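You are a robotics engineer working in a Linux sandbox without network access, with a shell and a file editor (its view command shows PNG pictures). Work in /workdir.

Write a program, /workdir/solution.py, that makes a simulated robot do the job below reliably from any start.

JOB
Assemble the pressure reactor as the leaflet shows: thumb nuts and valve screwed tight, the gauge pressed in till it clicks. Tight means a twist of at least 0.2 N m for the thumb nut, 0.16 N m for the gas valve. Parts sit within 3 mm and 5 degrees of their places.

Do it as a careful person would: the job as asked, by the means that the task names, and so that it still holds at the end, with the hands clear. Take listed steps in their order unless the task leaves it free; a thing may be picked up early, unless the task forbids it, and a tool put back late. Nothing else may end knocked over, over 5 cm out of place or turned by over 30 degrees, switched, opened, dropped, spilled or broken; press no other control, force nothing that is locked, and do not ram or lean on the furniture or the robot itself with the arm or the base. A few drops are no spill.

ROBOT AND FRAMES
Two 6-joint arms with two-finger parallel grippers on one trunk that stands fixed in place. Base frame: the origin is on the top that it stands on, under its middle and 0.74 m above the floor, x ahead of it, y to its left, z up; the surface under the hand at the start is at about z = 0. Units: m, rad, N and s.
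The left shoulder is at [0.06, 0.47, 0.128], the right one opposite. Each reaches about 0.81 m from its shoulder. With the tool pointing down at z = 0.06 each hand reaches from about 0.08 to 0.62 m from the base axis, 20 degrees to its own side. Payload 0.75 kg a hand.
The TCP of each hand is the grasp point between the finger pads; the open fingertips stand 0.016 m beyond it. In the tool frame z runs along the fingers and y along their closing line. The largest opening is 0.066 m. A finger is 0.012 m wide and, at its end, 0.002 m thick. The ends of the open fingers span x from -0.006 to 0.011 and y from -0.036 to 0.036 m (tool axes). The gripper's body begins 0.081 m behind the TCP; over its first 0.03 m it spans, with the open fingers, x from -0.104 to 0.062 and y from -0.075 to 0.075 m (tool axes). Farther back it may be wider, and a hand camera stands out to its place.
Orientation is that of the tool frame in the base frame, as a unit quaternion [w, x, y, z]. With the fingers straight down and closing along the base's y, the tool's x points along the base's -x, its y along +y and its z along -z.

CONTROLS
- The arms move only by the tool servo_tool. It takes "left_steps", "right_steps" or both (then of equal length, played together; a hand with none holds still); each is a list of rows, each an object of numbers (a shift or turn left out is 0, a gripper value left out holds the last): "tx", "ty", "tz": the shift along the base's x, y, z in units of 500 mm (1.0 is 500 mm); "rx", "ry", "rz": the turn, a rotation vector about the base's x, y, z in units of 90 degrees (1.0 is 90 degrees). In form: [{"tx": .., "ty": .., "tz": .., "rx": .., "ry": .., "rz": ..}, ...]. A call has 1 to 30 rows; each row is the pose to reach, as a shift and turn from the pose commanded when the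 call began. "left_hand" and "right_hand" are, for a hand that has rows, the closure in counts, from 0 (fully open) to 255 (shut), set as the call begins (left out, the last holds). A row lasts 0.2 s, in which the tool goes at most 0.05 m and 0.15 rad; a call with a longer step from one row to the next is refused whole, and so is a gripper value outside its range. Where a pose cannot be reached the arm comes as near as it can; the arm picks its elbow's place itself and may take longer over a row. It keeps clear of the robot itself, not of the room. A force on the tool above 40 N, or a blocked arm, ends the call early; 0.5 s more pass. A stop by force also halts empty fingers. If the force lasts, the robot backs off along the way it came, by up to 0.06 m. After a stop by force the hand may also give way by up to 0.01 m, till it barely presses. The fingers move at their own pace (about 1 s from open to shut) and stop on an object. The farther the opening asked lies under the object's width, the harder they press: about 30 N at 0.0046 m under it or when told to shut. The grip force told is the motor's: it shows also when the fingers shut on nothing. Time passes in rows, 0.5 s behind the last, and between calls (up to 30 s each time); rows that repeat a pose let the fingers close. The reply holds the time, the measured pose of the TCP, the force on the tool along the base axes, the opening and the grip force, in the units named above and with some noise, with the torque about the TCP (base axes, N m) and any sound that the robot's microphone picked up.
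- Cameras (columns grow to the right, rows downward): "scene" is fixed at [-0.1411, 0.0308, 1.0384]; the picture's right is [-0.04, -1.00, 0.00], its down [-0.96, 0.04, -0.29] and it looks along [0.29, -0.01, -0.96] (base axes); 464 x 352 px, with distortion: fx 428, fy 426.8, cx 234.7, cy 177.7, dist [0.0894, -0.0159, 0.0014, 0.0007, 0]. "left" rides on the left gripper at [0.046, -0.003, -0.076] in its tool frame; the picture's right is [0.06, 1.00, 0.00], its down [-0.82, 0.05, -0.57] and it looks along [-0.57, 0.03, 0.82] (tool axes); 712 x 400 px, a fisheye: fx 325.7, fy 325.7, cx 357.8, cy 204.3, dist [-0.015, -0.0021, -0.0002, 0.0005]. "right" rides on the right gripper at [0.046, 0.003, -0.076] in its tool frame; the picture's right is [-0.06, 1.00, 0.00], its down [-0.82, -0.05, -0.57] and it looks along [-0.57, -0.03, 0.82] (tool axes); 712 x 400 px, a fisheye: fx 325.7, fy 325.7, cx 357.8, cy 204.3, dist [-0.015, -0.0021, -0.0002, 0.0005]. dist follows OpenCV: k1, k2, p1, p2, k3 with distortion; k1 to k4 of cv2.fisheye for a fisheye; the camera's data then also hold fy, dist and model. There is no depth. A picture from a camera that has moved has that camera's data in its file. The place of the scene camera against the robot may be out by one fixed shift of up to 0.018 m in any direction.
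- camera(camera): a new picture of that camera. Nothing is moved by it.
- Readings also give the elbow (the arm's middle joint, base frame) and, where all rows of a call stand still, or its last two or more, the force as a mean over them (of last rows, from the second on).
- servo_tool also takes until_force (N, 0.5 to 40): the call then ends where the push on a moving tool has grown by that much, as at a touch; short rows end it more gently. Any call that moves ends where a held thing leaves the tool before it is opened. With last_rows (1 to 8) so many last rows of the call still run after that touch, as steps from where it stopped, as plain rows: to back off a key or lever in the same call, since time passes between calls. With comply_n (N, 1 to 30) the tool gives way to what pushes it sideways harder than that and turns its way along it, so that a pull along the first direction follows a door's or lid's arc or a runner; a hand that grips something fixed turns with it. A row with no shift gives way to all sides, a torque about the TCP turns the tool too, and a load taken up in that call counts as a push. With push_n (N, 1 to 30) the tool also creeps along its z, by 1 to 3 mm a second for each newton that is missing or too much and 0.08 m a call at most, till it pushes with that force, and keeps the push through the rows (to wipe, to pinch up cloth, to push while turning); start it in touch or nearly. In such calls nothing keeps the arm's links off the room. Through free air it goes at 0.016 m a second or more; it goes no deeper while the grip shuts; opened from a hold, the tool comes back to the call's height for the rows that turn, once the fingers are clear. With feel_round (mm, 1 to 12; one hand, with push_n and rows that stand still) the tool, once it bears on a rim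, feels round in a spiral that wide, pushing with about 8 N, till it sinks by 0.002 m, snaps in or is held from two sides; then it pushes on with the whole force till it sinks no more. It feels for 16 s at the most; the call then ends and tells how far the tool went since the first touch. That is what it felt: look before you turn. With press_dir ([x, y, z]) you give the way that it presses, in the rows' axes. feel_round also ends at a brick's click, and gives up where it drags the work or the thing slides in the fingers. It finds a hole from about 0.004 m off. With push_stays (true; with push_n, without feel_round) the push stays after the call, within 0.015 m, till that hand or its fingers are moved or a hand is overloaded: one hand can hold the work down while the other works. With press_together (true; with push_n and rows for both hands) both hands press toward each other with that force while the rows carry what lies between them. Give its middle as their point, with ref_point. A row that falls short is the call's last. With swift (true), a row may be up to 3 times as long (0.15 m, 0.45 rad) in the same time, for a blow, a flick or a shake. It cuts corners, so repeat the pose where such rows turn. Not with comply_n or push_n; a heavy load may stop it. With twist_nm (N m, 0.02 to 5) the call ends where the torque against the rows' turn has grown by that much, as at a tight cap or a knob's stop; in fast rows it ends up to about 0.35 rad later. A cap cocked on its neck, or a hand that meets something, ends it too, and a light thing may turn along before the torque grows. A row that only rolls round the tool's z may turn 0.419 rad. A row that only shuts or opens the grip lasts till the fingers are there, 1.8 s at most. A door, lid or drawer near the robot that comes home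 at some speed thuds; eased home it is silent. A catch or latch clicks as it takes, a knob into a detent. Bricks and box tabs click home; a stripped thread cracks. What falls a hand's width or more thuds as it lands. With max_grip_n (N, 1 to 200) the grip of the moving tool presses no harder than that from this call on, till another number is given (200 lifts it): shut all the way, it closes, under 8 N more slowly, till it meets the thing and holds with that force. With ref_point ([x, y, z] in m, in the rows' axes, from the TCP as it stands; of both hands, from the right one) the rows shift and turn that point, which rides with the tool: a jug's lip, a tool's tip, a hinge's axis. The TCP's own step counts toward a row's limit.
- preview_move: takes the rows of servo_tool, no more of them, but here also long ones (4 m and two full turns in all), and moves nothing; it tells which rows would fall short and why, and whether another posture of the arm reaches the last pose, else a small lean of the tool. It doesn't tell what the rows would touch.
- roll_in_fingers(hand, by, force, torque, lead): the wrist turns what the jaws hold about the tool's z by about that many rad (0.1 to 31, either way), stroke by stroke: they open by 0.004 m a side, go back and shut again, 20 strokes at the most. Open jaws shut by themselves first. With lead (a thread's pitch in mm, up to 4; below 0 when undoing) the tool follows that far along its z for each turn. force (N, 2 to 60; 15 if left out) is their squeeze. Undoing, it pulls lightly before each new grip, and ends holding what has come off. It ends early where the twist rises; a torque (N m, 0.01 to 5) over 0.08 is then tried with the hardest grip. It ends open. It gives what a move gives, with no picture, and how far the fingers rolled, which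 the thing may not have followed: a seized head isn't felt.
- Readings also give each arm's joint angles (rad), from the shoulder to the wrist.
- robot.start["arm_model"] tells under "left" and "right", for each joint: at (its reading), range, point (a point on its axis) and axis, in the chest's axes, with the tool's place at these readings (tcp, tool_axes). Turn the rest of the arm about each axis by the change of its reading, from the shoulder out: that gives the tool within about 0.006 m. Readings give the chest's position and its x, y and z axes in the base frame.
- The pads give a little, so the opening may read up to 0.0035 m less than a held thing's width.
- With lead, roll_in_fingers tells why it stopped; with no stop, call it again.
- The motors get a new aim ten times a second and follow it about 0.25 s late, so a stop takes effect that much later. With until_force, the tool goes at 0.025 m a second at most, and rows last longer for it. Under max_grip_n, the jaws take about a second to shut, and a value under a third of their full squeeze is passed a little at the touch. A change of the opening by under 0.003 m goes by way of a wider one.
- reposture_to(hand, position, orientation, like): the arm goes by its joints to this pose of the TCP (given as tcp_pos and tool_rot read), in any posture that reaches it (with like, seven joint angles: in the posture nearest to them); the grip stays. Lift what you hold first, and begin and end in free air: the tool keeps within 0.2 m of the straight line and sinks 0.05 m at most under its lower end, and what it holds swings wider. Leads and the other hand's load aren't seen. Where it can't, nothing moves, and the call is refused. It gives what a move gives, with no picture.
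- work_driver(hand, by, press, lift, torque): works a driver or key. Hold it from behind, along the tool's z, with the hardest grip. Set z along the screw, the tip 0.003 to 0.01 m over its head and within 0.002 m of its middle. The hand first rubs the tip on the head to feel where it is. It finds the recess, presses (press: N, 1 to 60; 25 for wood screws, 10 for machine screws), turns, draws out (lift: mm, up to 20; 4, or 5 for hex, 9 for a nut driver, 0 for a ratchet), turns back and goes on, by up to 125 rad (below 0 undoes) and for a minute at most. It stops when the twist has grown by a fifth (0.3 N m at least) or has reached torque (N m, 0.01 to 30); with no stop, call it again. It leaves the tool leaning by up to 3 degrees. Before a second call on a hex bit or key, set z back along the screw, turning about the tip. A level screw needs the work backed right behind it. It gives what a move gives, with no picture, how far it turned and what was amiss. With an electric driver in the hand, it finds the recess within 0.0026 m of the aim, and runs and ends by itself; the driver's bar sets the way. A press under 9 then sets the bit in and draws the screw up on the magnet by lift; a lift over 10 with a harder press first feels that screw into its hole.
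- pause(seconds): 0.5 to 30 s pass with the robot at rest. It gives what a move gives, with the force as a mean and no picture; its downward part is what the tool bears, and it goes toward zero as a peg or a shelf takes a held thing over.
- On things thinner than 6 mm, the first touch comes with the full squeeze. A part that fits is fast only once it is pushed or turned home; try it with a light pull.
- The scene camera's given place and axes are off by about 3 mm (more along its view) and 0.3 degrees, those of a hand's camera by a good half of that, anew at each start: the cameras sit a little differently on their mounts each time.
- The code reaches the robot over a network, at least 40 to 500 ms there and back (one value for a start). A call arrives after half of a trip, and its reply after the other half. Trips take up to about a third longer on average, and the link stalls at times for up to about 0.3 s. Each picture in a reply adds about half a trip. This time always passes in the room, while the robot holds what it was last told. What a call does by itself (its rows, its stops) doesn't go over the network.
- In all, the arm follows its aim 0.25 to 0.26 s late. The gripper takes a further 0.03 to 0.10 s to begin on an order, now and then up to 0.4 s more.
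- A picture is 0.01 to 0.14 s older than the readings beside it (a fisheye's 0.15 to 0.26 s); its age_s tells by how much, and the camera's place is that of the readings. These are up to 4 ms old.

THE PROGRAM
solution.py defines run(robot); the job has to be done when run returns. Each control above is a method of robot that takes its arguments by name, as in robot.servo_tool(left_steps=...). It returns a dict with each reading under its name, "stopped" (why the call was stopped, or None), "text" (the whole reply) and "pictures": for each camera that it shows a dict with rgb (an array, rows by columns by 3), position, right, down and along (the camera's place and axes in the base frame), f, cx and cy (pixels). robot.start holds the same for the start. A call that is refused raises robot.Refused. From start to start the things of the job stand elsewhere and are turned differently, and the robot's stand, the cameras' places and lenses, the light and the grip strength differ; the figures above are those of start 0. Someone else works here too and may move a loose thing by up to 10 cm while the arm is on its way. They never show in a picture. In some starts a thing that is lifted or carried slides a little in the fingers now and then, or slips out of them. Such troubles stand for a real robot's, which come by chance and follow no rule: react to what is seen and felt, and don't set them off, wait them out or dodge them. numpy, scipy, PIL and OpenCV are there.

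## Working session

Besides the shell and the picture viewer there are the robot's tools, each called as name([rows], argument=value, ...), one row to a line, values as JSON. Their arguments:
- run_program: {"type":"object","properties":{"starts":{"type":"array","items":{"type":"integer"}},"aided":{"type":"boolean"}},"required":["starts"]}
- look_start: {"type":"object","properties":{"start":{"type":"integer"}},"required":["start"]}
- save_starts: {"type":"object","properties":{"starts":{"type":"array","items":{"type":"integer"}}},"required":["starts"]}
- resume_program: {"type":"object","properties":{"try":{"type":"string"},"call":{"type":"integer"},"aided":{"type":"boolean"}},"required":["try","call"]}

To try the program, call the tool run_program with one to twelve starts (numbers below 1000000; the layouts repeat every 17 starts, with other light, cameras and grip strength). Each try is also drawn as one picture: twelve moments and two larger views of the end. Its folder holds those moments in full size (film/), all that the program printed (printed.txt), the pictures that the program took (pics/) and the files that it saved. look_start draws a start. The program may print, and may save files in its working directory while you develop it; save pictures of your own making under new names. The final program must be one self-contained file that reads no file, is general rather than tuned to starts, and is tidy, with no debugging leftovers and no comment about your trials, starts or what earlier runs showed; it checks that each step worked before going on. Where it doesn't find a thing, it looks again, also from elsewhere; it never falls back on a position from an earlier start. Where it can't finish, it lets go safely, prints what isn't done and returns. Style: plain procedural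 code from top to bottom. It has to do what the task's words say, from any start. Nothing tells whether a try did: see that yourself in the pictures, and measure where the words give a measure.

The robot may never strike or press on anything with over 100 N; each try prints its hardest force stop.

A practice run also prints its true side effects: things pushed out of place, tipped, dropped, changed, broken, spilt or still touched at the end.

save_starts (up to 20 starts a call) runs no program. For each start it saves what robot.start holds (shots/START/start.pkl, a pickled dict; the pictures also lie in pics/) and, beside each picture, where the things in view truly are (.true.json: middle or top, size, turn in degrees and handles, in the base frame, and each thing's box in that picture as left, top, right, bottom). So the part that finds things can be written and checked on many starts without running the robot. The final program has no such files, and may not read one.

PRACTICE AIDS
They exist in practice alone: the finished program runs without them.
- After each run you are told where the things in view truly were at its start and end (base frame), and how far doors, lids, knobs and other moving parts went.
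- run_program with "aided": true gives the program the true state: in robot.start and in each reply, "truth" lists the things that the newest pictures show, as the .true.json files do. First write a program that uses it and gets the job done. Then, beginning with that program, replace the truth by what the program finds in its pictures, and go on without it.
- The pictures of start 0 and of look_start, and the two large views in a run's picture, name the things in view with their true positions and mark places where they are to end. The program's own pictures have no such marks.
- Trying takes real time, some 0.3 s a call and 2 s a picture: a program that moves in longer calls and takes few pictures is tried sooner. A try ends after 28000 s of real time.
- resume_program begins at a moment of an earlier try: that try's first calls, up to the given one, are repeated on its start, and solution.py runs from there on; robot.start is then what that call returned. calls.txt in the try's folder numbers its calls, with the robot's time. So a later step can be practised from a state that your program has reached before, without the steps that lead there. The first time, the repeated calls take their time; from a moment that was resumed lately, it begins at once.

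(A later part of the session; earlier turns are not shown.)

View /workdir/runs/035_start121/film.png

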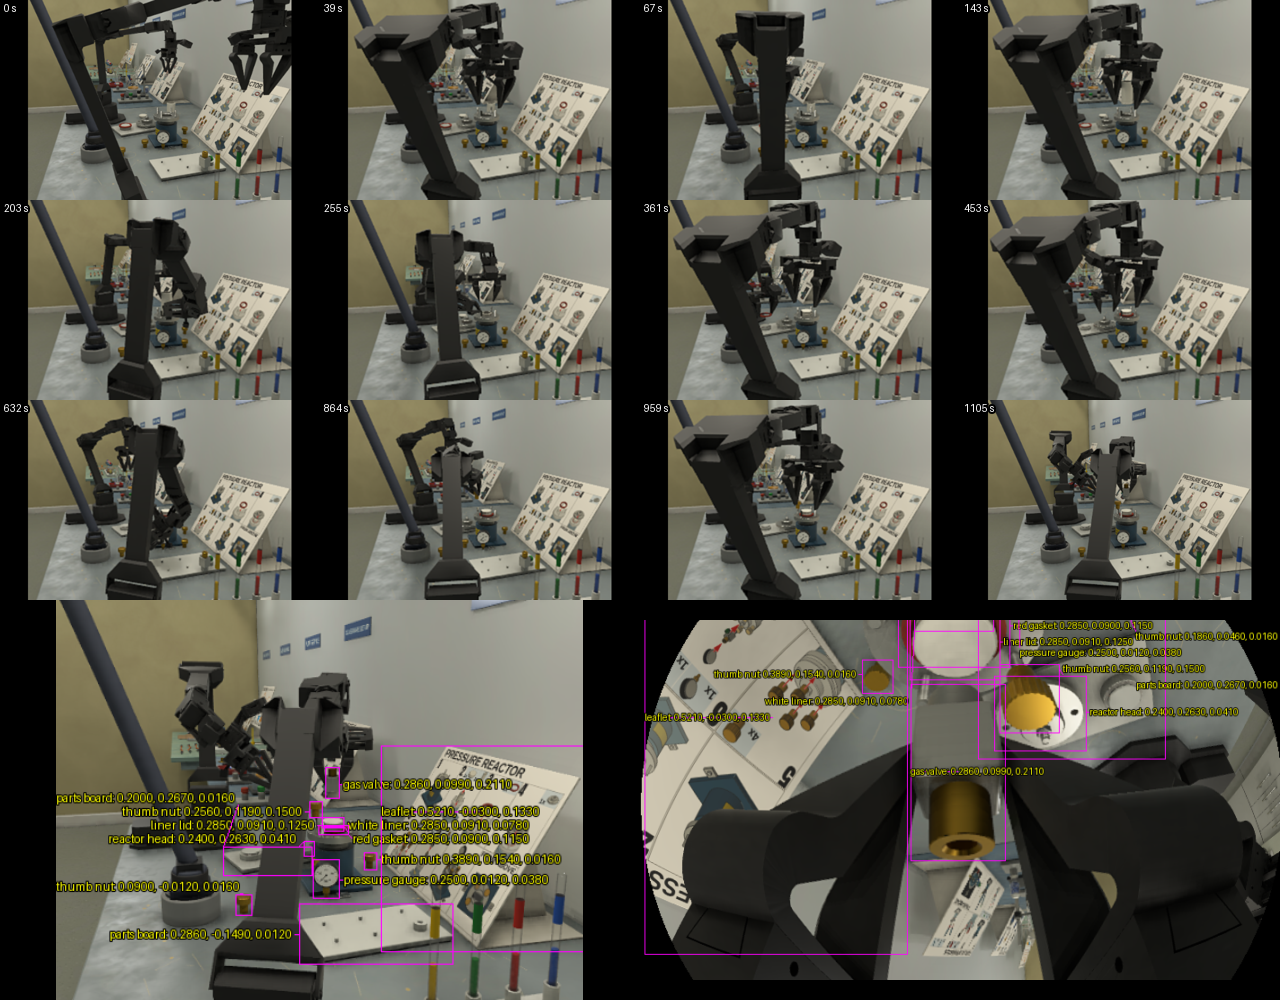

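```bash
cd /workdir && cut -c1-220 runs/035_start121/log.txt | head -120; cat runs/035_start121/printed.txt | head; wc -l runs/035_start121/calls.txt; head -5 runs/035_start121/calls.txt | cut -c1-200
```

```text
505 t946 c3 SCREW first nut 0.08
506 t951 c3   travel right [ 170.2 -308.5  265.8] [ 0.2  1.5 -4.2]
509 t963 c3   travel left [317.7 109.9 219.3] [ 0.2 -4.5 16. ]
510 t963 c4   fit#0 [0] reactor m0.29 n434 d[-0.4  1.  -2.9] r[ 0.1 -0.7 -0. ] e[0.2 0.4 0.3]
510 t963 c4 SETBACK in screw the reactor doesn't show well enough
510 t963 c4 FAIL the reactor doesn't show well enough
510 t963 c4 SCREW second nut 0.08
513 t969 c4   travel left [259.5  58.1 199.1] [ 0.2 -0.1 -1. ]
514 t969 c4   fit#1 [1] reactor m0.48 n524 d[-0.5  0.4  1.7] r[ 0.3  0.1 -0.3] e[0.1 0.1 0.2]
515 t971 c4   settle left 1 [-0.   0.3  0.9] [-0.  -0.1  0.3]  [1.2, -3.7, 1.5]
516 t973 c4   grip left 0.0 25.2 22.7 False
519 t976 c4   glide left [-0.9 -0.4 -0.8]  [-1.2, 4.6, -2.1] 41.0 
519 t976 c4 SETBACK in screw the fingers missed the second nut
519 t976 c4 FAIL the fingers missed the second nut
519 t976 c4 SCREW third nut 0.08
520 t979 c4   travel left [316.6  56.3 204.7] [-0.3 -1.2  2.3]
521 t979 c5   fit#2 [2] reactor m0.37 n566 d[-0.7  0.2  1.1] r[0.  0.5 0.4] e[0.1 0.1 0.2]
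522 t981 c5   settle left 1 [ 0.4  0.8 -0.1] [ 0.2 -0.  -0. ]  [2.6, -4.7, 2.1]
523 t983 c5   grip left 0.0 25.2 18.2 False
526 t987 c5   glide left [ 0.1 -0.3  0.2]  [-3.1, 4.0, -2.1] 41.3 
526 t987 c5 SETBACK in screw the fingers missed the third nut
526 t987 c5 FAIL the fingers missed the third nut
526 t987 c5 SCREW fourth nut 0.08
527 t990 c5   travel left [256.9 117.  200.1] [-3.2  0.8 -1.3]
528 t990 c5   fit#3 [3] reactor m0.34 n351 d[-2.9 -2.3  3.8] r[ 0.1  0.4 -3. ] e[0.4 0.6 0.3]
528 t990 c5 SETBACK in screw the reactor doesn't show well enough
528 t990 c5 FAIL the reactor doesn't show well enough
528 t990 c5 CHECKPOINT nuts 0.08
528 t990 c5 SCREW first nut 0.17
529 t993 c5   travel left [318.7 116.4 202. ] [1.  0.6 1.3]
530 t993 c6   fit#4 [4] reactor m0.28 n461 d[-0.9  1.4 -2.5] r[ 0.3 -1.2 -1.5] e[0.2 0.3 0.3]
530 t993 c6 SETBACK in screw the reactor doesn't show well enough
530 t993 c6 FAIL the reactor doesn't show well enough
530 t993 c6 SCREW second nut 0.17
531 t996 c6   travel left [259.5  57.2 198.6] [ 0.3 -1.  -1.5]
532 t996 c6   fit#5 [5] reactor m0.48 n525 d[-0.1  0.9  1.5] r[ 0.4 -0.1 -0.8] e[0.1 0.1 0.2]
534 t999 c6   settle left 2 [ 0.1  0.3 -0.8] [-0.1 -0.1  0. ]  [0.2, -0.6, -2.0]
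535 t1001 c6   grip left 0.1 25.2 17.3 False
538 t1005 c6   glide left [ 0.3  0.8 -2. ]  [-1.5, 3.4, -1.6] 41.1 
538 t1005 c6 SETBACK in screw the fingers missed the second nut
538 t1005 c6 FAIL the fingers missed the second nut
538 t1005 c6 SCREW third nut 0.17
539 t1007 c6   travel left [317.4  58.9 206.1] [0.8 1.6 3.9]
540 t1007 c7   fit#6 [6] reactor m0.34 n565 d[-0.6  0.3  2.3] r[0.1 0.4 0.1] e[0.1 0.1 0.3]
540 t1007 c7 SETBACK in screw the reactor doesn't show well enough
540 t1007 c7 FAIL the reactor doesn't show well enough
540 t1007 c7 SCREW fourth nut 0.17
541 t1010 c7   travel left [261.8 117.  197.3] [ 2.1  0.8 -2.7]
542 t1010 c7   fit#7 [7] reactor m0.34 n338 d[-3.3 -1.2  2.7] r[ 0.5  0.4 -4.1] e[0.6 0.6 0.3]
542 t1010 c7 SETBACK in screw the reactor doesn't show well enough
542 t1010 c7 FAIL the reactor doesn't show well enough
542 t1010 c7 CHECKPOINT nuts 0.17
542 t1010 c7 SCREW first nut 0.26
543 t1013 c7   travel left [317.2 113.7 200.7] [-0.5 -2.1  0.1]
544 t1013 c7   fit#8 [8] reactor m0.27 n457 d[-0.8  2.1 -3.5] r[ 0.4 -1.3 -1.2] e[0.2 0.3 0.3]
544 t1013 c7 SETBACK in screw the reactor doesn't show well enough
544 t1013 c7 FAIL the reactor doesn't show well enough
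544 t1013 c7 SCREW second nut 0.26
545 t1016 c7   travel left [260.7  60.1 200.7] [1.4 1.9 0.5]
546 t1016 c8   fit#9 [9] reactor m0.47 n534 d[-0.3  1.3  1.5] r[ 0.5 -0.  -0.7] e[0.1 0.1 0.2]
548 t1019 c8   settle left 2 [-0.5  0.   0.8] [-0.3 -0.1  0.1]  [-1.3, 3.1, -1.5]
549 t1021 c8   grip left 0.0 25.2 17.3 False
552 t1025 c8   glide left [-0.8 -0.9 -0.7]  [-1.8, 3.7, -1.7] 41.3 
552 t1025 c8 SETBACK in screw the fingers missed the second nut
552 t1025 c8 FAIL the fingers missed the second nut
552 t1025 c8 SCREW third nut 0.26
553 t1027 c8   travel left [315.3  55.4 203.5] [-1.1 -2.1  1.5]
554 t1027 c8   fit#10 [10] reactor m0.38 n571 d[-0.7  0.1  1.9] r[0.  0.5 0.5] e[0.1 0.1 0.2]
557 t1031 c8   settle left 3 [-0.   0.2 -0.1] [-0.1  0.2 -0.1]  [2.2, -2.5, 0.3]
558 t1032 c8   grip left 0.0 25.2 15.8 False
561 t1037 c8   glide left [0.2 0.9 1.8]  [-3.5, 3.8, -2.4] 41.6 
561 t1037 c8 SETBACK in screw the fingers missed the third nut
561 t1037 c8 FAIL the fingers missed the third nut
561 t1037 c8 SCREW fourth nut 0.26
562 t1039 c9   travel left [260.7 116.2 201.4] [ 0.6  0.2 -0.9]
563 t1039 c9   fit#11 [11] reactor m0.34 n340 d[-3.7 -0.9  1.8] r[ 0.7  0.6 -4.5] e[0.5 0.5 0.3]
563 t1039 c9 SETBACK in screw the reactor doesn't show well enough
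563 t1039 c9 FAIL the reactor doesn't show well enough
563 t1039 c9 CHECKPOINT nuts 0.26
563 t1039 c9 PUT_ON valve
563 t1039 c10 PLAN valve right w 25.2 open 41.2 slant 24 at [ 350.7 -199.4   45.2] relay None
563 t1039 c10 PICK valve
564 t1047 c10   travel left [170.4 310.7 270.3] [0.4 0.7 0.4]
566 t1054 c11   travel right [ 361.8 -234.1  106.7] [ 0.2 -2.2  1.8]
567 t1054 c11   fit#12 [12] valve m0.76 n196 d[-2.1  1.7 -2.6] r[-0.8  0.1  1.1] e[0.2 0.2 0.3]
568 t1061 c11   travel right [ 304.1 -214.2   94.1] [-0.7  0.2  1.4]
569 t1061 c11   fit#13 [12, 13] valve m0.64 n396 d[ 0.6 -0.8  1.4] r[-0.1  1.9  3.6] e[0.1 0.1 0.1]
573 t1065 c11   settle right 4 [ 0.7 -0.2  0. ] [-0.1 -0.6 -0.8]  [0.9, 2.1, -0.2]
576 t1069 c12   settle right 3 [ 0.7 -0.  -0.3] [ 0.1  0.1 -0.1]  [-1.0, -1.3, -1.1]
577 t1070 c12   grip right 25.3 25.2 31.7 True
578 t1072 c12   glide right [-0.5  0.6 -5. ]  [0.2, 0.1, -4.6] 25.3 
578 t1072 c12 INSERT right valve
579 t1077 c12   travel right [288.7  85.  228.2] [ 1.3 -0.  -2.5]
581 t1079 c12   settle right 2 [ 0.9 -0.5 -1.2] [-0.2 -0.2  0.1] seat [  0.9  -0.5 174.7] tilt 0.3 [1.6, 3.0, -2.8]
582 t1086 c12   travel left [311.8 166.1 186.4] [ 0.1  2.5 -2. ]
586 t1104 c14   travel left [173.5 116.8 216.2] [-5.6 -2.4  3.1]
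588 t1104 c15   fit#14 [14, 15, 16] reactor m0.34 n1357 d[ 0.1  3.2 -0.5] r[ 0.7  0.2 -0.6] e[0.4 0.5 0.3]
588 t1104 c15 SETBACK in measure the reactor doesn't show well enough
588 t1104 c15 Traceback (most recent call last):
  File "solution.py", line 1779, in run
    put_on('valve'); checkpoint('valve on')
    ~~~~~~^^^^^^^^^
  File "solution.py", line 1699, in g
    try: r=f(*a,**k)
           ~^^^^^^^^
  File "solution.py", line 1575, in put_on
    insert(h, name)
    ~~~~~~^^^^^^^^^
  File "solution.py", line 1699, in g
    try: r=f(*a,**k)
           ~^^^^^^^^
  File "solution.py", line 1516, in insert
    measure(h, name, 2)
    ~~~~~~~^^^^^^^^^^^^
  File "solution.py", line 1699, in g
    try: r=f(*a,**k)
           ~^^^^^^^^
  File "solution.py", line 1470, in measure
    fit_reactor(views)
    ~~~~~~~~~~~^^^^^^^
588 runs/035_start121/calls.txt
1 1.4 s reposture_to
2 4.1 s servo_tool
3 5.0 s reposture_to
4 9.7 s servo_tool
5 9.9 s camera
```

```bash
cd /workdir && diff <(head -505 runs/032_start121/calls.txt) <(head -505 runs/035_start121/calls.txt) | head -30; grep -n "CHECKPOINT\|SETBACK\|PUT_ON" runs/032_start121/log.txt | cut -c1-160; ls runs/032_start121 runs/033_start121 runs/034_start121; head -c 600 runs/033_start121/log.txt;  head -c 600 runs/034_start121/log.txt
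```

```text
4,505c4,505
< 4 9.8 s servo_tool
< 5 10.0 s camera
< 6 13.6 s servo_tool
< 7 13.8 s camera
< 8 17.4 s servo_tool
< 9 17.7 s camera
< 10 21.2 s servo_tool
< 11 21.4 s camera
< 12 24.3 s servo_tool
< 13 24.5 s camera
< 14 27.4 s servo_tool
< 15 27.6 s camera
< 16 30.5 s servo_tool
< 17 30.7 s camera
< 18 33.2 s servo_tool
< 19 33.4 s camera
< 20 36.4 s servo_tool
< 21 36.6 s camera
< 22 39.8 s servo_tool
< 23 40.0 s camera
< 24 46.3 s servo_tool
< 25 48.1 s servo_tool
< 26 53.7 s servo_tool
< 27 53.9 s camera
< 28 57.4 s servo_tool
< 29 57.6 s camera
< 30 61.3 s servo_tool
< 31 61.5 s camera
< 32 65.0 s servo_tool
15:45 t84 c71 CHECKPOINT stock
16:45 t84 c71 PUT_ON liner
81:128 t258 c85 CHECKPOINT liner
82:128 t258 c85 PUT_ON lid
117:165 t336 c94 CHECKPOINT lid
118:165 t336 c94 PUT_ON gasket
152:191 t394 c109 CHECKPOINT gasket
153:191 t394 c109 PUT_ON head
165:201 t422 c111 SETBACK in send the head slipped out
168:203 t425 c112 PUT_ON head
205:241 t505 c129 CHECKPOINT head
206:241 t505 c129 PUT_ON first nut
240:272 t564 c136 CHECKPOINT first nut
241:272 t564 c136 PUT_ON second nut
253:284 t596 c138 SETBACK in pick the nut slipped out
256:286 t599 c138 PUT_ON second nut
309:351 t704 c150 CHECKPOINT second nut
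310:351 t704 c150 PUT_ON third nut
364:426 t828 c164 CHECKPOINT third nut
365:426 t828 c164 PUT_ON fourth nut
371:430 t840 c166 SETBACK in travel the right arm has no free way
373:430 t840 c166 PUT_ON fourth nut
426:505 t948 c178 CHECKPOINT fourth nut
runs/032_start121:
calls.txt
ck.pkl
film
film.png
fits.pkl
log.txt
mov.pkl
pics
printed.txt
solution.py
views.pkl

runs/033_start121:
calls.txt
ck.pkl
film
film.png
fits.pkl
log.txt
mov.pkl
pics
printed.txt
solution.py
views.pkl

runs/034_start121:
calls.txt
ck.pkl
film
film.png
fits.pkl
log.txt
mov.pkl
pics
printed.txt
solution.py
views.pkl
5 t10 c2   settle left 1 [ 0.1  0.7 -1.7] [0.2 0.2 0.2]  [2.8, -7.0, 3.0]
7 t24 c2     [-0.2  0.6  5.9] [-0.2  0.4  0.2] dc [ 0.29 -0.37  0.71  0.01 -0.68 -0.29] dq [-0.01 -0.2   0.94  0.31 -0.81 -0.07]
8 t25 c2     [0.1 0.3 5.4] [-0.2  0.1 -0. ] dc [ 0.05  0.    0.39 -0.38 -0.38 -0.11] dq [ 0.09 -0.07  0.21 -0.22 -0.25 -0.2 ]
9 t26 c2     [0.2 0.1 2.5] [-0.1  0.1 -0. ] dc [ 0.07  0.    0.39 -0.12 -0.31  0.02] dq [ 0.01 -0.06  0.66 -0.03 -0.53 -0.  ]
10 t26 c2     [-0.  -0.7  1.3] [-0.2  0.1 -0.1] dc [ 0.07 -0.03  0.44 -0.1  -0.3   0.02] dq [ 0.05 -0.    0.25  0.04 -0.32 -0.04]
11 t27 c2     [5 t10 c2   settle left 1 [-0.1  0.6 -1.8] [0.1 0.1 0.3]  [2.3, -6.2, 3.8]
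7 t24 c2     [0.5 1.1 6.4] [-0.1  0.   0.3] dc [ 0.21 -0.05  0.82 -0.07 -0.69 -0.11] dq [ 0.01 -0.03  0.53  0.   -0.49 -0.09]
8 t25 c2     [0.7 0.1 3. ] [-0.2  0.   0.2] dc [ 0.07  0.19  0.39 -0.05 -0.38 -0.06] dq [ 0.02 -0.07  0.79  0.02 -0.8  -0.1 ]
9 t26 c2     [ 0.6 -0.2 -0.8] [0.  0.  0.2] dc [ 0.06  0.08  0.42 -0.03 -0.26 -0.03] dq [ 0.06 -0.03  0.79 -0.06 -0.61  0.03]
10 t26 c2     [-0.4 -0.4 -1.3] [0.  0.1 0.1] dc [ 0.04 -0.76  0.57 -0.02 -0.37 -0.03] dq [ 0.08 -0.02  0.13  0.07 -0.05 -0.01]
11 t27 c2     [-0.8  
```

```bash
cd /workdir && cat src/b_shapes.py src/f_clear.py
```

```text
# ---------------------------------------------------------------- shapes

BENCH, STEEL, WHITE, BLACK, BRASS, RED, GREEN, BLUE = range(8)
SOLID = np.dtype([("pose", float, (4, 4)), ("half", float, 3), ("flare", float, 4), ("round", bool),
                  ("bore", float), ("colour", int), ("edges", bool)])


def block(x, y, z, colour, place=np.eye(4), edges=True, flare=(0, 0, 0, 0)):
    """A box that spans the ranges x, y and z, in mm; flare leans its four sides."""
    low, high = np.array([x, y, z], float).T * MM
    return np.array([(place @ shift((low + high) / 2), (high - low) / 2, flare, False, 0, colour, edges)], SOLID)


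def drum(radius, z, colour, place=np.eye(4), edges=True, bore=0):
    """A cylinder or tube along z, in mm."""
    solid = block((-radius, radius), (-radius, radius), z, colour, place, edges)
    solid["round"], solid["bore"] = True, bore * MM
    return solid


def joined(*shapes):
    return np.concatenate([np.zeros(0, SOLID), *shapes])


def placed(shape, T):
    shape = shape.copy()
    shape["pose"] = T @ shape["pose"]
    return shape


STUDS = [shift(x * 0.029, y * 0.029, 0) for x, y in ((1, 1), (-1, -1), (1, -1), (-1, 1))]
SIDEWAYS = turn(1, np.pi / 2)
SHAPES = {
    "reactor": joined(block((-65, 65), (-65, 65), (0, 10), BLUE), drum(44, (10, 81.5), BLUE), drum(31, (81.5, 99), BLACK),
                      drum(52, (99, 112), STEEL, bore=22.5), *[drum(3.7, (112, 140), STEEL, T) for T in STUDS],
                      block((-12, 12), (-88, 88), (0, 8), STEEL, edges=False)),
    "liner": joined(drum(22, (0, 91), WHITE, bore=18), drum(18, (0, 5), WHITE, edges=False)),
    "lid": joined(drum(22, (6, 15), WHITE), drum(17.5, (0, 6), WHITE)),
    "gasket": drum(29, (0, 6), RED, bore=23.3),
    "head": joined(drum(52, (0, 9), STEEL), drum(26, (9, 23), STEEL), drum(9, (23, 31), STEEL, edges=False),
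                   drum(4.5, (31, 42), STEEL), *[drum(4.3, (9, 9.1), BLACK, T) for T in STUDS]),
    "nut": joined(drum(12.6, (19, 31), BRASS), drum(8, (0, 19), BRASS)),
    "valve": joined(drum(9.2, (22, 29), GREEN, shift(0, 0, 0.0315) @ SIDEWAYS), drum(9, (44, 60), BRASS),
                    block((-12.6, 12.6), (-12.6, 12.6), (14, 43.6), STEEL), drum(9, (0, 14), STEEL)),
    "gauge": joined(drum(24.8, (-10.7, 10.7), BLACK, shift(0, 0, 0.05) @ SIDEWAYS), drum(7.6, (13, 26), BRASS),
                    drum(4, (0, 13), BRASS), drum(23, (10.7, 11), WHITE, shift(0, 0, 0.05) @ SIDEWAYS)),
    "board": block((-110, 110), (-65, 65), (0, 12), WHITE),
    "stand": joined(drum(26, (-14, 0), WHITE, edges=False), drum(21, (0, 5), WHITE)),
    "leaflet": block((0, 3), (-210, 210), (0, 297), WHITE, turn(1, 27 * DEG)),
}


def hand_shape(opening):
    finger = joined(block((-16, 20), (0, 14), (-50, 16), BLACK, edges=False, flare=(-0.39, -0.33, -0.36, 0)),
                    block((-26, 32), (0, 28), (-73, -50), BLACK, edges=False))
    mirrored = finger.copy()
    mirrored["pose"][:, 1, 3] *= -1
    mirrored["flare"] = finger["flare"][:, [0, 1, 3, 2]]
    return joined(placed(finger, shift(0, opening / 2, 0)), placed(mirrored, shift(0, -opening / 2, 0)),
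                  block((-32, 30), (-75, 75), (-112, -73), BLACK, edges=False),
                  block((-118, -32), (-36, 36), (-190, -88), BLACK, edges=False), drum(38, (-230, -112), BLACK, edges=False))


def arm_shape(h, q):
    waist, elbow, wrist, _ = links(h, q)
    upper = waist @ turn(1, q[1])
    return joined(drum(35, (-30, 330), BLACK, upper, False), drum(35, (-60, 320), BLACK, elbow, False),
                  drum(75, (-128, 30), BLACK, waist, False))


def cast(solids, eye, directions):
    """How far each ray runs till it meets a solid, and which one it meets (-1: none)."""
    R, offset = solids["pose"][:, :3, :3], solids["pose"][:, :3, 3] - eye
    size = norm(solids["half"]) + np.abs(solids["flare"]).sum(1) * solids["half"][:, 2]
    gap = (offset ** 2).sum(1) - size ** 2
    ray, k = np.nonzero(directions @ offset.T > np.where(gap > 0, np.sqrt(np.abs(gap)), -np.inf))
    o = -(offset[:, None] @ R)[k, 0]
    v = np.einsum("ni,nij->nj", directions[ray], R[k]) + 1e-12
    half, flare = solids["half"][k], solids["flare"][k]

    def outward(p):
        p = np.repeat(p, 2, 1) * [1, -1, 1, -1, 1, -1]
        p[:, :4] -= flare * p[:, 4:5]
        return p

    def circle(radius):
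        a, b = (v[:, :2] ** 2).sum(1), (o[:, :2] * v[:, :2]).sum(1)
        root = np.sqrt(np.maximum(b * b - a * ((o[:, :2] ** 2).sum(1) - radius ** 2), 0))
        return (-b - root) / a, (-b + root) / a

    rate = outward(v)
    t = (np.repeat(half, 2, 1) - outward(o)) / rate
    enter, leave = circle(np.where(solids["round"][k], half[:, 0], 9))
    near = np.maximum(np.where(rate < 0, t, -np.inf).max(1), enter)
    far = np.minimum(np.where(rate > 0, t, np.inf).min(1), leave)
    enter, leave = circle(solids["bore"][k])
    near = np.where((near > enter) & (near < leave), leave, near)
    depth = np.full((len(directions), len(solids) + 1), np.inf)
    depth[ray, k + 1] = np.where((far > near) & (near > 0), near, np.inf)
    return depth.min(1), depth.argmin(1) - 1


def outline(solids, eye, spacing):
    """Points on the edges and contours of solids as seen from the eye, and the edges' directions."""
    points, tangents = [np.zeros((0, 3))], [np.zeros((0, 3))]
    for solid in solids[solids["edges"]]:
        T, half = solid["pose"], solid["half"]
        o = (eye - T[:3, 3]) @ T[:3, :3]
        step, lines, p, t = spacing * norm(o), [], [], []
        if solid["round"]:
            for radius, z in ((half[0], half[2]), (half[0] * (half[2] > MM), -half[2]), (solid["bore"], half[2])):
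                a = np.linspace(0, 2 * np.pi, int(np.clip(2 * np.pi * radius / step, 8, 72)) * (radius > 0), endpoint=False)
                p.append(np.c_[radius * np.cos(a), radius * np.sin(a), z + 0 * a])
                t.append(np.c_[-np.sin(a), np.cos(a), 0 * a])
            if norm(o[:2]) > 1.05 * half[0] and half[2] > MM:
                a = np.arctan2(o[1], o[0]) + np.array([1, -1]) * np.arccos(half[0] / norm(o[:2]))
                lines = [(2, np.array([np.cos(b), np.sin(b), 0])) for b in a]
        else:
            lines = [(k, np.roll([0, a, b], k)) for k in range(3) for a in (1, -1) for b in (1, -1)]
        for k, middle in lines:
            n = int(np.clip(2 * half[k] / step, 2, 30))
            t.append(np.tile(np.eye(3)[k], (n, 1)))
            p.append((middle + t[-1] * ((2 * np.arange(n) + 1) / n - 1)[:, None]) * half)
        points.append(apply(T, np.vstack(p)))
        tangents.append(np.vstack(t) @ T[:3, :3].T)
    return np.vstack(points), np.vstack(tangents)


def distance(solids, points):
    """Distance from each point to the nearest solid; below zero inside it."""
    best = np.full(points.shape[:-1], 1.0)
    for solid in solids:
        p = (points - solid["pose"][:3, 3]) @ solid["pose"][:3, :3]
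        out = np.abs(p) - solid["half"]
        if solid["round"]:
            radius = np.hypot(p[..., 0], p[..., 1])
            out[..., 0] = np.maximum(radius - solid["half"][0], solid["bore"] - radius if solid["bore"] else -1)
            out[..., 1] = -1
        best = np.minimum(best, norm(np.maximum(out, 0)) + np.minimum(out.max(-1), 0))
    return best


# ---------------------------------------------------------------- keeping clear

STATE, JOINTS, OPENING = dict(level=0.0), {}, {}
HELD = {h: None for h in HANDS}


def tool(h):
    """Where the tool truly is."""
    return forward(h, bent(h, JOINTS[h]))


def reading(h, T):
    """The joint readings at which the tool truly has the poses T; NaN where the arm can't work."""
    true = q = solve_arm(h, T)
    for _ in range(3):
        q = q + true - bent(h, q)
    usable = ((q > LOW + 0.05) & (q < HIGH - 0.05)).all(-1) & (q[..., 2] > UPPER_BEND + 13 * DEG) & (q[..., 4] > 0.25)
    return np.where(usable[..., None], q, np.nan)


def hand_balls(opening):
    """Spheres (x, y, z and radius, in the tool's frame) that cover the hand, with a margin round its body."""
    z, side, across = grid([15, 11, 6, 0, -8, -18, -30, -45, -60], [-1, 1], [0, 0.5, 1])
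    root = np.minimum((16 - z) / 66, 1)
    radius = 1 + 12 * root
    x = (1 - across) * (-6 - 20 * root + radius) + across * (6 + 26 * root - radius)
    fingers = np.c_[x, side * (opening / MM / 2 + radius), z, radius]
    rail = np.transpose(grid([-13, 11], [-56, -28, 0, 28, 56], [-94], [30]))
    mount = np.transpose(grid([-93, -55], [-12, 12], [-116, -162], [40]))
    rest = [[46, 0, -98, 32], [52, 0, -125, 36], [0, 0, -140, 48], [0, 0, -200, 52]]
    return np.vstack([fingers, rail, mount, rest]) * MM


def load_balls(kind, grasp):
    """Spheres that cover a held thing; grasp is its pose in the tool's frame."""
    balls = []
    for solid in SHAPES[kind]:
        radius = min(solid["half"].min(), 0.012)
        spans = [np.linspace(radius - half, half - radius, int(np.ceil(half / max(radius, 0.007)))) for half in solid["half"]]
        centres = np.transpose(grid(*spans))
        if solid["round"]:
            centres[:, :2] *= np.minimum(1, (solid["half"][0] - radius) / (norm(centres[:, :2]) + 1e-9))[:, None]
        balls.append(np.c_[apply(grasp @ solid["pose"], centres), np.full(len(centres), radius)])
    return np.vstack(balls)


def carried(h):
    """Spheres over the hand as it is, with what it holds."""
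    balls = hand_balls(OPENING[h])
    return balls if HELD[h] is None else np.vstack([balls, load_balls(HELD[h]["kind"], HELD[h]["grasp"])])


def surroundings(h=None, without=()):
    """The solids in the room; for a hand also the other arm, but not its own load."""
    things = [thing for thing in THINGS.values() if not any(thing is skipped for skipped in (*without, HELD.get(h)))]
    shapes = [POLE, solids_of(things), *FURNITURE.values()]
    if h:
        other = OTHER[h]
        shapes += [placed(hand_shape(OPENING[other]), tool(other)), arm_shape(other, bent(other, JOINTS[other]))]
    return joined(*shapes)


def room(h, q, balls, solids):
    """For each posture, the least gap between the arm and the solids or the bench, up to 3 cm."""
    waist, elbow, wrist, T = links(h, bent(h, np.nan_to_num(q)))
    arm = [elbow + share * (end - elbow) for end, shares in ((wrist, (0, 0.2, 0.4, 0.6, 0.8)), (waist, (0.25, 0.5))) for share in shares]
    centres = np.concatenate([apply(T, balls[:, :3]), np.stack(arm, 1)[..., :3, 3]], 1)
    radii = np.tile(np.r_[balls[:, 3], np.full(len(arm), 0.05)], (len(q), 1))
    gaps, squares = centres[..., 2] - radii - STATE["level"], norm(centres) ** 2
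    for solid in solids[:, None]:
        p = solid["pose"][0, :3, 3]
        near = squares - 2 * (centres.reshape(-1, 3) @ p).reshape(gaps.shape) + p @ p < (norm(solid["half"][0]) + radii + 0.03) ** 2
        if near.any():
            gaps[near] = np.minimum(gaps[near], distance(solid, centres[near]) - radii[near])
    return np.where(np.isnan(q).any(1), -1, np.minimum(gaps.min(1), 0.03))


def between(h, stops, step=0.035):
    """Postures along straight joint moves through the stops, at most a step apart and a matching turn."""
    path = [stops[0]]
    for start, end in zip(stops, stops[1:]):
        T = forward(h, np.linspace(start, end, 9))
        ways = difference(T[1:], T[:-1])
        rows = int(8 * max(norm(ways[:, :3]).max() / 3.1, norm(ways[:, 3:]).max()) / step) + 1
        path.append(np.linspace(start, end, rows + 1)[1:])
    return np.vstack(path)


def escapes(h, q):
    """Postures by which the hand can leave a place: rising by the shoulder, or backing along its fingers."""
    backward = reading(h, forward(h, bent(h, q)) @ pose(p=np.outer([-0.05, -0.11], Z)))
    lifted = q - np.outer([0, 0.12, 0.3, 0.55], np.eye(6)[1])
    return [stop for stop in (*lifted[:2], backward[0], lifted[2], backward[1], lifted[3]) if not np.isnan(stop).any()]


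def routes(h, start, goal):
    """Ways from one posture to another: direct, by the escapes at both ends, and by random detours."""
    first, last = escapes(h, start), escapes(h, goal)
    for i, j in sorted(zip(*grid(range(len(first)), range(len(last)))), key=sum):
        yield [start, first[i], last[j], goal]
    random = np.random.default_rng(0)
    for _ in range(50):
        detour = (start + goal) / 2 + random.normal([0, -0.3, 0, 0, 0, 0], [0.3, 0.3, 0.3, 0.4, 0.3, 1.0])
        detour = np.clip(detour, np.maximum(LOW + 0.1, [-9, -9, 0.5, -9, 0.3, -9]), HIGH - 0.1)
        yield [start, random.choice(first), detour, random.choice(last), goal]


def route(h, goal):
    """A path to a posture that keeps 25 mm clear, less only near its ends; None if there is none."""
    start, balls, solids = JOINTS[h], carried(h), surroundings(h)
    at_ends = room(h, np.array([start, goal]), balls, solids)
    ends = forward(h, np.array([start, goal]))[:, :3, 3]
    for stops in routes(h, start, goal):
        path = between(h, stops)
        fine = np.vstack([path, (path[1:] + path[:-1]) / 2])
        away = norm(forward(h, fine)[:, None, :3, 3] - ends)
        if (room(h, fine, balls, solids) > np.minimum((at_ends + 0.15 * away).min(1) - 2 * MM, 0.025)).all():
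            return path
    return None
```

```bash
cd /workdir && cat src/a_geom.py src/d_fit.py; tail -30 runs/032_start121/solution.py
```

```text
import cv2
import numpy as np
from scipy.spatial.transform import Rotation

cv2.setNumThreads(1)

MM = 0.001
DEG = np.pi / 180
X, Y, Z = np.eye(3)
HANDS = ("left", "right")
OTHER = {"left": "right", "right": "left"}


# ---------------------------------------------------------------- geometry

def pose(R=np.eye(3), p=(0, 0, 0)):
    R, p = np.asarray(R), np.asarray(p)
    T = np.zeros(np.broadcast_shapes(R.shape[:-2], p.shape[:-1]) + (4, 4))
    T[..., :3, :3], T[..., :3, 3], T[..., 3, 3] = R, p, 1
    return T


def shift(*p):
    return pose(p=np.hstack(p))


def turn(axis, angle):
    """Pose (or stack of poses) turned about the x, y or z axis (0, 1, 2)."""
    i, j = (axis + 1) % 3, (axis + 2) % 3
    T = np.zeros(np.shape(angle) + (4, 4))
    T[..., 3, 3] = T[..., axis, axis] = 1
    T[..., i, i] = T[..., j, j] = np.cos(angle)
    T[..., j, i] = np.sin(angle)
    T[..., i, j] = -T[..., j, i]
    return T


def inverse(T):
    R = np.swapaxes(T[..., :3, :3], -1, -2)
    return pose(R, -(R @ T[..., :3, 3:])[..., 0])


def apply(T, points):
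    return points @ np.swapaxes(T[..., :3, :3], -1, -2) + T[..., None, :3, 3]


def norm(v):
    return np.sqrt(np.einsum("...i,...i", v, v))


def unit(v):
    return v / (norm(v)[..., None] + 1e-12)


def wrap(angle, period=2 * np.pi):
    return (angle + period / 2) % period - period / 2


def rotvec(T):
    return Rotation.from_matrix(T[..., :3, :3]).as_rotvec()


def twist(x):
    """Pose from a rotation vector followed by a shift."""
    return pose(cv2.Rodrigues(np.array(x[:3], float))[0], x[3:])


def difference(A, B):
    """Turn and shift, in base axes, that take pose B to pose A."""
    return np.concatenate([rotvec(A @ inverse(B)), A[..., :3, 3] - B[..., :3, 3]], -1)


def grid(*ranges):
    """All combinations of the ranges' values, as one flat array for each range."""
    return [values.ravel() for values in np.meshgrid(*ranges, indexing="ij")]


def tilt(T):
    return np.arccos(np.clip(T[..., 2, 2], -1, 1))


def yaw(T):
    return np.arctan2(T[..., 1, 0] - T[..., 0, 1], T[..., 0, 0] + T[..., 1, 1])


# ---------------------------------------------------------------- the arms

SHOULDER = {"left": np.array([0.06, 0.47, 0.128]), "right": np.array([0.06, -0.47, 0.128])}
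SIGN = {"left": -1, "right": 1}
UPPER_ARM, UPPER_BEND, FOREARM, WRIST_TO_TCP = 0.30594, 0.1974, 0.3, 0.1997
LOW = np.array([-3.054, -1.815, 0.035, -3.054, -1.8326, -3.054])
HIGH = np.array([3.054, 1.2217, 3.1067, 3.054, 2.199, 3.054])
DOWN = turn(1, np.pi)
LOAD = {h: 0.0 for h in HANDS}


def links(h, q):
    """Frames at the shoulder, the elbow, the wrist (before and after its roll) and the TCP."""
    s = SIGN[h]
    waist = shift(SHOULDER[h]) @ turn(2, s * q[..., 0])
    elbow = waist @ turn(1, q[..., 1] + UPPER_BEND) @ shift(UPPER_ARM * Z) @ turn(1, q[..., 2] - UPPER_BEND)
    wrist = elbow @ shift(FOREARM * Z) @ turn(2, s * q[..., 3])
    tool = wrist @ turn(1, q[..., 4]) @ turn(2, s * q[..., 5]) @ shift(WRIST_TO_TCP * Z)
    return waist, elbow, wrist, tool


def forward(h, q):
    return links(h, q)[3]


def joint_axes(h, q):
    """Direction of each joint's axis, and a point on it."""
    waist, elbow, wrist, tool = links(h, q)
    s = SIGN[h]
    axes = [s * waist[..., :3, 2], waist[..., :3, 1], elbow[..., :3, 1],
            s * wrist[..., :3, 2], wrist[..., :3, 1], s * tool[..., :3, 2]]
    points = [F[..., :3, 3] for F in (waist, waist, elbow, wrist, wrist, tool)]
    return np.stack(axes, -2), np.stack(points, -2)


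def jacobian(h, q, point):
    """Turn (three rows) and shift of a point on the tool (three rows) for each joint."""
    axes, points = joint_axes(h, q)
    return np.swapaxes(np.concatenate([axes, np.cross(axes, point[..., None, :] - points)], -1), -1, -2)


def solve_arm(h, T):
    """Joint angles for tool poses, with the elbow up; NaN out of reach."""
    s = SIGN[h]
    w = T[..., :3, 3] - T[..., :3, 2] * WRIST_TO_TCP - SHOULDER[h]
    azimuth = np.arctan2(w[..., 1], w[..., 0])
    c = (norm(w) ** 2 - UPPER_ARM ** 2 - FOREARM ** 2) / (2 * UPPER_ARM * FOREARM)
    bend = np.arccos(np.where(np.abs(c) < 1, c, np.nan))
    lean = np.arctan2(norm(w[..., :2]), w[..., 2]) - np.arctan2(FOREARM * np.sin(bend), UPPER_ARM + FOREARM * c)
    M = turn(1, -lean - bend) @ turn(2, -azimuth) @ T
    return np.stack([s * azimuth, lean - UPPER_BEND, bend + UPPER_BEND, s * np.arctan2(M[..., 1, 2], M[..., 0, 2]),
                     tilt(M), s * np.arctan2(M[..., 2, 1], -M[..., 2, 0])], -1)


def weight_torque(h, q):
    """Torque of the arm's weight and load about each joint; the links bend under it."""
    axes, points = joint_axes(h, q)
    hand = 0.55 * points[..., 3, :] + 0.45 * points[..., 5, :]
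    torque = 0
    for mass, centre, joints in ((0.8, points[..., 1:3, :].mean(-2), 2), (0.75, points[..., 2:4, :].mean(-2), 3),
                                 (0.6, hand, 5), (LOAD[h], points[..., 5, :], 5)):
        torque = torque + (np.cross(centre[..., None, :] - points, -9.8 * mass * Z) * axes).sum(-1) * (np.arange(6) < joints)
    return torque


# ---------------------------------------------------------------- fitting shapes to pictures

BENCH_COLOUR = np.array([112, 124, 128])
GAIN = {h: np.ones(3) for h in HANDS}


def balance(views):
    """Sets each camera's gains so that the bench looks the same in all light."""
    grid = np.stack(np.meshgrid(np.arange(0.06, 0.36, 0.01), np.arange(-0.4, 0.4, 0.01), [0.0]), -1).reshape(-1, 3)
    for h in HANDS:
        colours = np.vstack([sample(view["rgb"], pixels[seen]) for view in views if view["hand"] == h
                             for pixels, seen in [sight(view, grid, robot_in(view))]])
        GAIN[h] = (BENCH_COLOUR / np.median(colours, 0)).astype(np.float32)


def sight(view, points, solids):
    """Where points lie in the picture, and whether they show there."""
    eye = view["pose"][:3, 3]
    pixels = project(view["hand"], view["pose"], points)
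    seen = in_frame(view["hand"], pixels)
    seen[seen] = cast(solids, eye, unit(points[seen] - eye))[0] > norm(points[seen] - eye) - 0.4 * MM
    return pixels, seen


def colours_at(view, pixels):
    return sample(view["rgb"], pixels) * GAIN[view["hand"]]


def ramp(value, low, high):
    return np.clip((value - low) / (high - low), 0, 1)


def likeness(rgb):
    """How well balanced pixel colours pass for each of the materials."""
    r, g, b = np.moveaxis(np.log(rgb + 6), -1, 0)
    red = ramp(r - g, 0.3, 0.5) * ramp(r - b, 0.25, 0.5) * ramp(g - b - 0.8 * (r - g), 0.1, -0.2)
    brass = ramp(g - b, 0.15, 0.4) * ramp(r - g, -0.15, -0.03) * (1 - red)
    green = ramp(g - r, 0.25, 0.45) * ramp(g - b, 0.12, 0.35)
    blue = ramp(b - r, 0.25, 0.45) * (1 - green)
    plain = 1 - np.maximum(np.maximum(red, brass), green)
    black = ramp(g, 4.5, 4.1) * plain * (1 - blue)
    white = ramp(b - r, 0.12, 0.075) * ramp(g, 4.0, 4.5) * plain
    return np.stack([plain * (1 - 0.7 * black), 0.3 + 0.7 * plain, white, black, brass, red, green, blue], -1)


def contour(view, shape, scene, spacing=0.011):
    """The edge points of a shape that show in a picture, with the materials on their two sides."""
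    h, camera = view["hand"], view["pose"]
    points, tangents = outline(shape, camera[:3, 3], spacing)
    pixels, seen = sight(view, points, scene)
    points, pixels = points[seen], pixels[seen]
    along = unit(project(h, camera, points + 1e-5 * tangents[seen]) - pixels)
    beside = pixels[:, None] + np.array([[-1.5], [1.5]]) * (along[:, None, ::-1] * [-1, 1])
    met = cast(scene, camera[:3, 3], rays(h, beside).reshape(-1, 3) @ camera[:3, :3].T)[1].reshape(-1, 2)
    sides = np.append(scene["colour"], BENCH)[met]
    keep = (sides != BLACK).any(1)
    return points[keep], tangents[seen][keep], sides[keep], np.where(met[:, 0] == met[:, 1], 0.4, 1)[keep]


def seek_edges(view, points, tangents, sides, blur):
    """For each contour point: its normal in the picture, the pixels to the best edge along it, and how good that is."""
    h, camera = view["hand"], view["pose"]
    pixels = project(h, camera, points)
    along = unit(project(h, camera, points + 1e-5 * tangents) - pixels)
    normal = along[:, ::-1] * [-1, 1]
    step = 0.5 if blur < 2 else 1.0
    k, reach = int(1 / step), np.ceil(2.2 * blur) + 2
    s = np.arange(-reach, reach + 0.1, step)
    rgb = colours_at(view, pixels[:, None, None] + s[:, None, None] * normal[:, None, None] + [[-1], [1]] * along[:, None, None]).mean(2)
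    level = np.sqrt(rgb + 8)
    slope = norm(level[:, 3 * k:-k] - level[:, k:-3 * k])
    like, n = likeness(rgb), np.arange(len(points))
    before, after = like[n, :, sides[:, 0]], like[n, :, sides[:, 1]]
    change = (before[:, :-4 * k] - before[:, 4 * k:]) + (after[:, 4 * k:] - after[:, :-4 * k])
    fitting = (0.3 + 0.7 * before[:, :-4 * k] * after[:, 4 * k:]) * np.clip(1 + 0.5 * change, 0.3, 1.3)
    peak = (slope[:, 1:-1] >= slope[:, 2:]) & (slope[:, 1:-1] > slope[:, :-2])
    s = s[2 * k + 1:-2 * k - 1]
    merit = peak * (slope ** 2 / (slope ** 2 + 0.5) * fitting)[:, 1:-1] * np.exp(-0.5 * (s / blur) ** 2)
    best = merit.argmax(1)
    a, b, c = (slope[n, best + d] for d in range(3))
    return normal, s[best] + step * np.clip(0.5 * (a - c) / (a - 2 * b + c - 1e-9), -0.5, 0.5), np.minimum(merit[n, best], 1)


def body(kind, T, doubt=None):
    """A thing at a pose; doubt (turns, then shifts, along base axes) frees it for fitting."""
    return dict(kind=kind, pose=T, doubt=doubt)


def solids_of(things):
    return joined(*[placed(SHAPES[thing["kind"]], thing["pose"]) for thing in things])


def middle(thing):
    return (thing["pose"] @ SHAPES[thing["kind"]]["pose"][0])[:3, 3]


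def nudged(T, x, centre):
    return shift(centre) @ twist(x) @ shift(-centre) @ T


def pose_in(view, thing):
    """Where a thing was when a picture was taken: what a hand holds drifts with it."""
    return view["drift"] @ thing["pose"] if "drift" in view and "grasp" in thing else thing["pose"]


def fit(things, views, blurs, others=()):
    """Moves the things, and the cameras that are in doubt, till the contours lie on the pictures' edges."""
    items = [*things, *views]
    prior = np.concatenate([np.array(item.get("doubt") or [1e-7] * 6) ** -2 for item in items])
    moved = np.zeros(len(prior))
    for turn_number, blur in enumerate(blurs):
        centres = [middle(thing) for thing in things] + [view["pose"][:3, 3] for view in views]
        if turn_number % 2 == 0:
            scene, contours = solids_of(others), []
            for v, view in enumerate(views):
                seen = [body(thing["kind"], pose_in(view, thing)) for thing in things]
                solids = joined(solids_of(seen), scene, robot_in(view))
                for t, thing in enumerate(seen):
                    points, tangents, sides, weight = contour(view, solids_of([thing]), solids)
                    if len(points):
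                        contours.append((t, v, apply(inverse(thing["pose"]), points), tangents @ thing["pose"][:3, :3], sides, weight))
        H, g, score = np.diag(prior), -prior * moved, np.zeros((len(things), len(views), 2))
        for t, v, points, tangents, sides, weight in contours:
            T, view, c = pose_in(views[v], things[t]), views[v], len(things) + v
            points = apply(T, points)
            reach = blur * max(1, 0.22 / norm(points.mean(0) - centres[c]))
            normal, offset, merit = seek_edges(view, points, tangents @ T[:3, :3].T, sides, reach)
            pixels = project(view["hand"], view["pose"], points[:, None] + 1e-6 * np.eye(4, 3, -1))
            rate = ((pixels[:, 1:] - pixels[:, :1]) * normal[:, None]).sum(-1) * 1e6
            J = np.c_[np.cross(points - centres[t], rate), rate, np.cross(rate, points - centres[c]), -rate]
            where = np.r_[6 * t:6 * t + 6, 6 * c:6 * c + 6]
            weighted = J.T * (merit * weight / (0.5 + 0.25 * reach) ** 2)
            H[np.ix_(where, where)] += weighted @ J
            g[where] += weighted @ offset
            score[t, v] = merit @ weight, weight.sum()
        x = np.linalg.solve(H, g)
        moved += x
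        for item, step, centre in zip(items, x.reshape(-1, 6), centres):
            item["pose"] = nudged(item["pose"], step, centre)
    spread = np.sqrt(np.diag(np.linalg.inv(H))).reshape(-1, 6)
    for thing, tally, error in zip(things, score, spread):
        thing.update(match=tally[:, 0].sum() / (tally[:, 1].sum() + 3), shown=tally[:, 1].sum(), error=error, tally=tally)
def checkpoint(tag):
    pickle.dump(dict(tag=tag,n=DBG['n'],level=STATE['level'],shape=SHAPES['reactor'],**{k:globals()[k] for k in KEEP+[k for k in('PROGRESS',) if k in globals()]}),CK); CK.flush(); say('CHECKPOINT',tag)
def loadall(f):
    o=[]; f=open(f,'rb')
    while True:
        try: o.append(pickle.load(f))
        except EOFError: return o
def restore(run,n):
    c=[c for c in loadall('/workdir/runs/%s/ck.pkl'%run) if c['n']==n][-1]
    for k in KEEP+[k for k in('PROGRESS',) if k in c]: globals()[k].clear(); globals()[k].update(c[k])
    STATE['level']=c['level']; SHAPES['reactor']=c['shape']; DBG['n']=n
MV=open('mov.pkl','wb')
def _s0(h,aims,**k): DBG['s0']=(JOINTS[h],COMMAND[h],BIAS[h],h in IN_STEP)
def _s1(r,h,aims,**k):
    R=STATE['reply']; pickle.dump(dict(n=DBG['n'],h=h,q0=DBG['s0'][0],c0=DBG['s0'][1],bias=DBG['s0'][2],instep=DBG['s0'][3],aims=np.array(aims),q=JOINTS[h],ok=r,load=LOAD[h],opt=k,force=R[h+'_contact_force'],torque=R[h+'_wrist_torque'],t=R['time'],touching=DBG.get('touching')),MV); MV.flush()
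hook('send',_s1,_s0)
hook('drive',None,lambda h,p,touching=False,**k:DBG.update(touching=touching))
def run(robot):
    STATE['robot']=Proxy(robot); take_readings(robot.start)
    try:
        take_stock(survey()); checkpoint('stock')
        for n in ('liner','lid','gasket','head',*NUTS):
            for k in range(3):
                try: put_on(n); checkpoint(n); break
                except Setback as e:
                    say('RETRY',e); DBG['depth']=0; FURNITURE.pop('unseen',None)
                    for h in HANDS:
                        if HELD[h] and OPENING[h]<HELD[h]['width']-.006: HELD[h]['lost']=True; let_go(h)
            else: break
    except Exception: say(traceback.format_exc())
```

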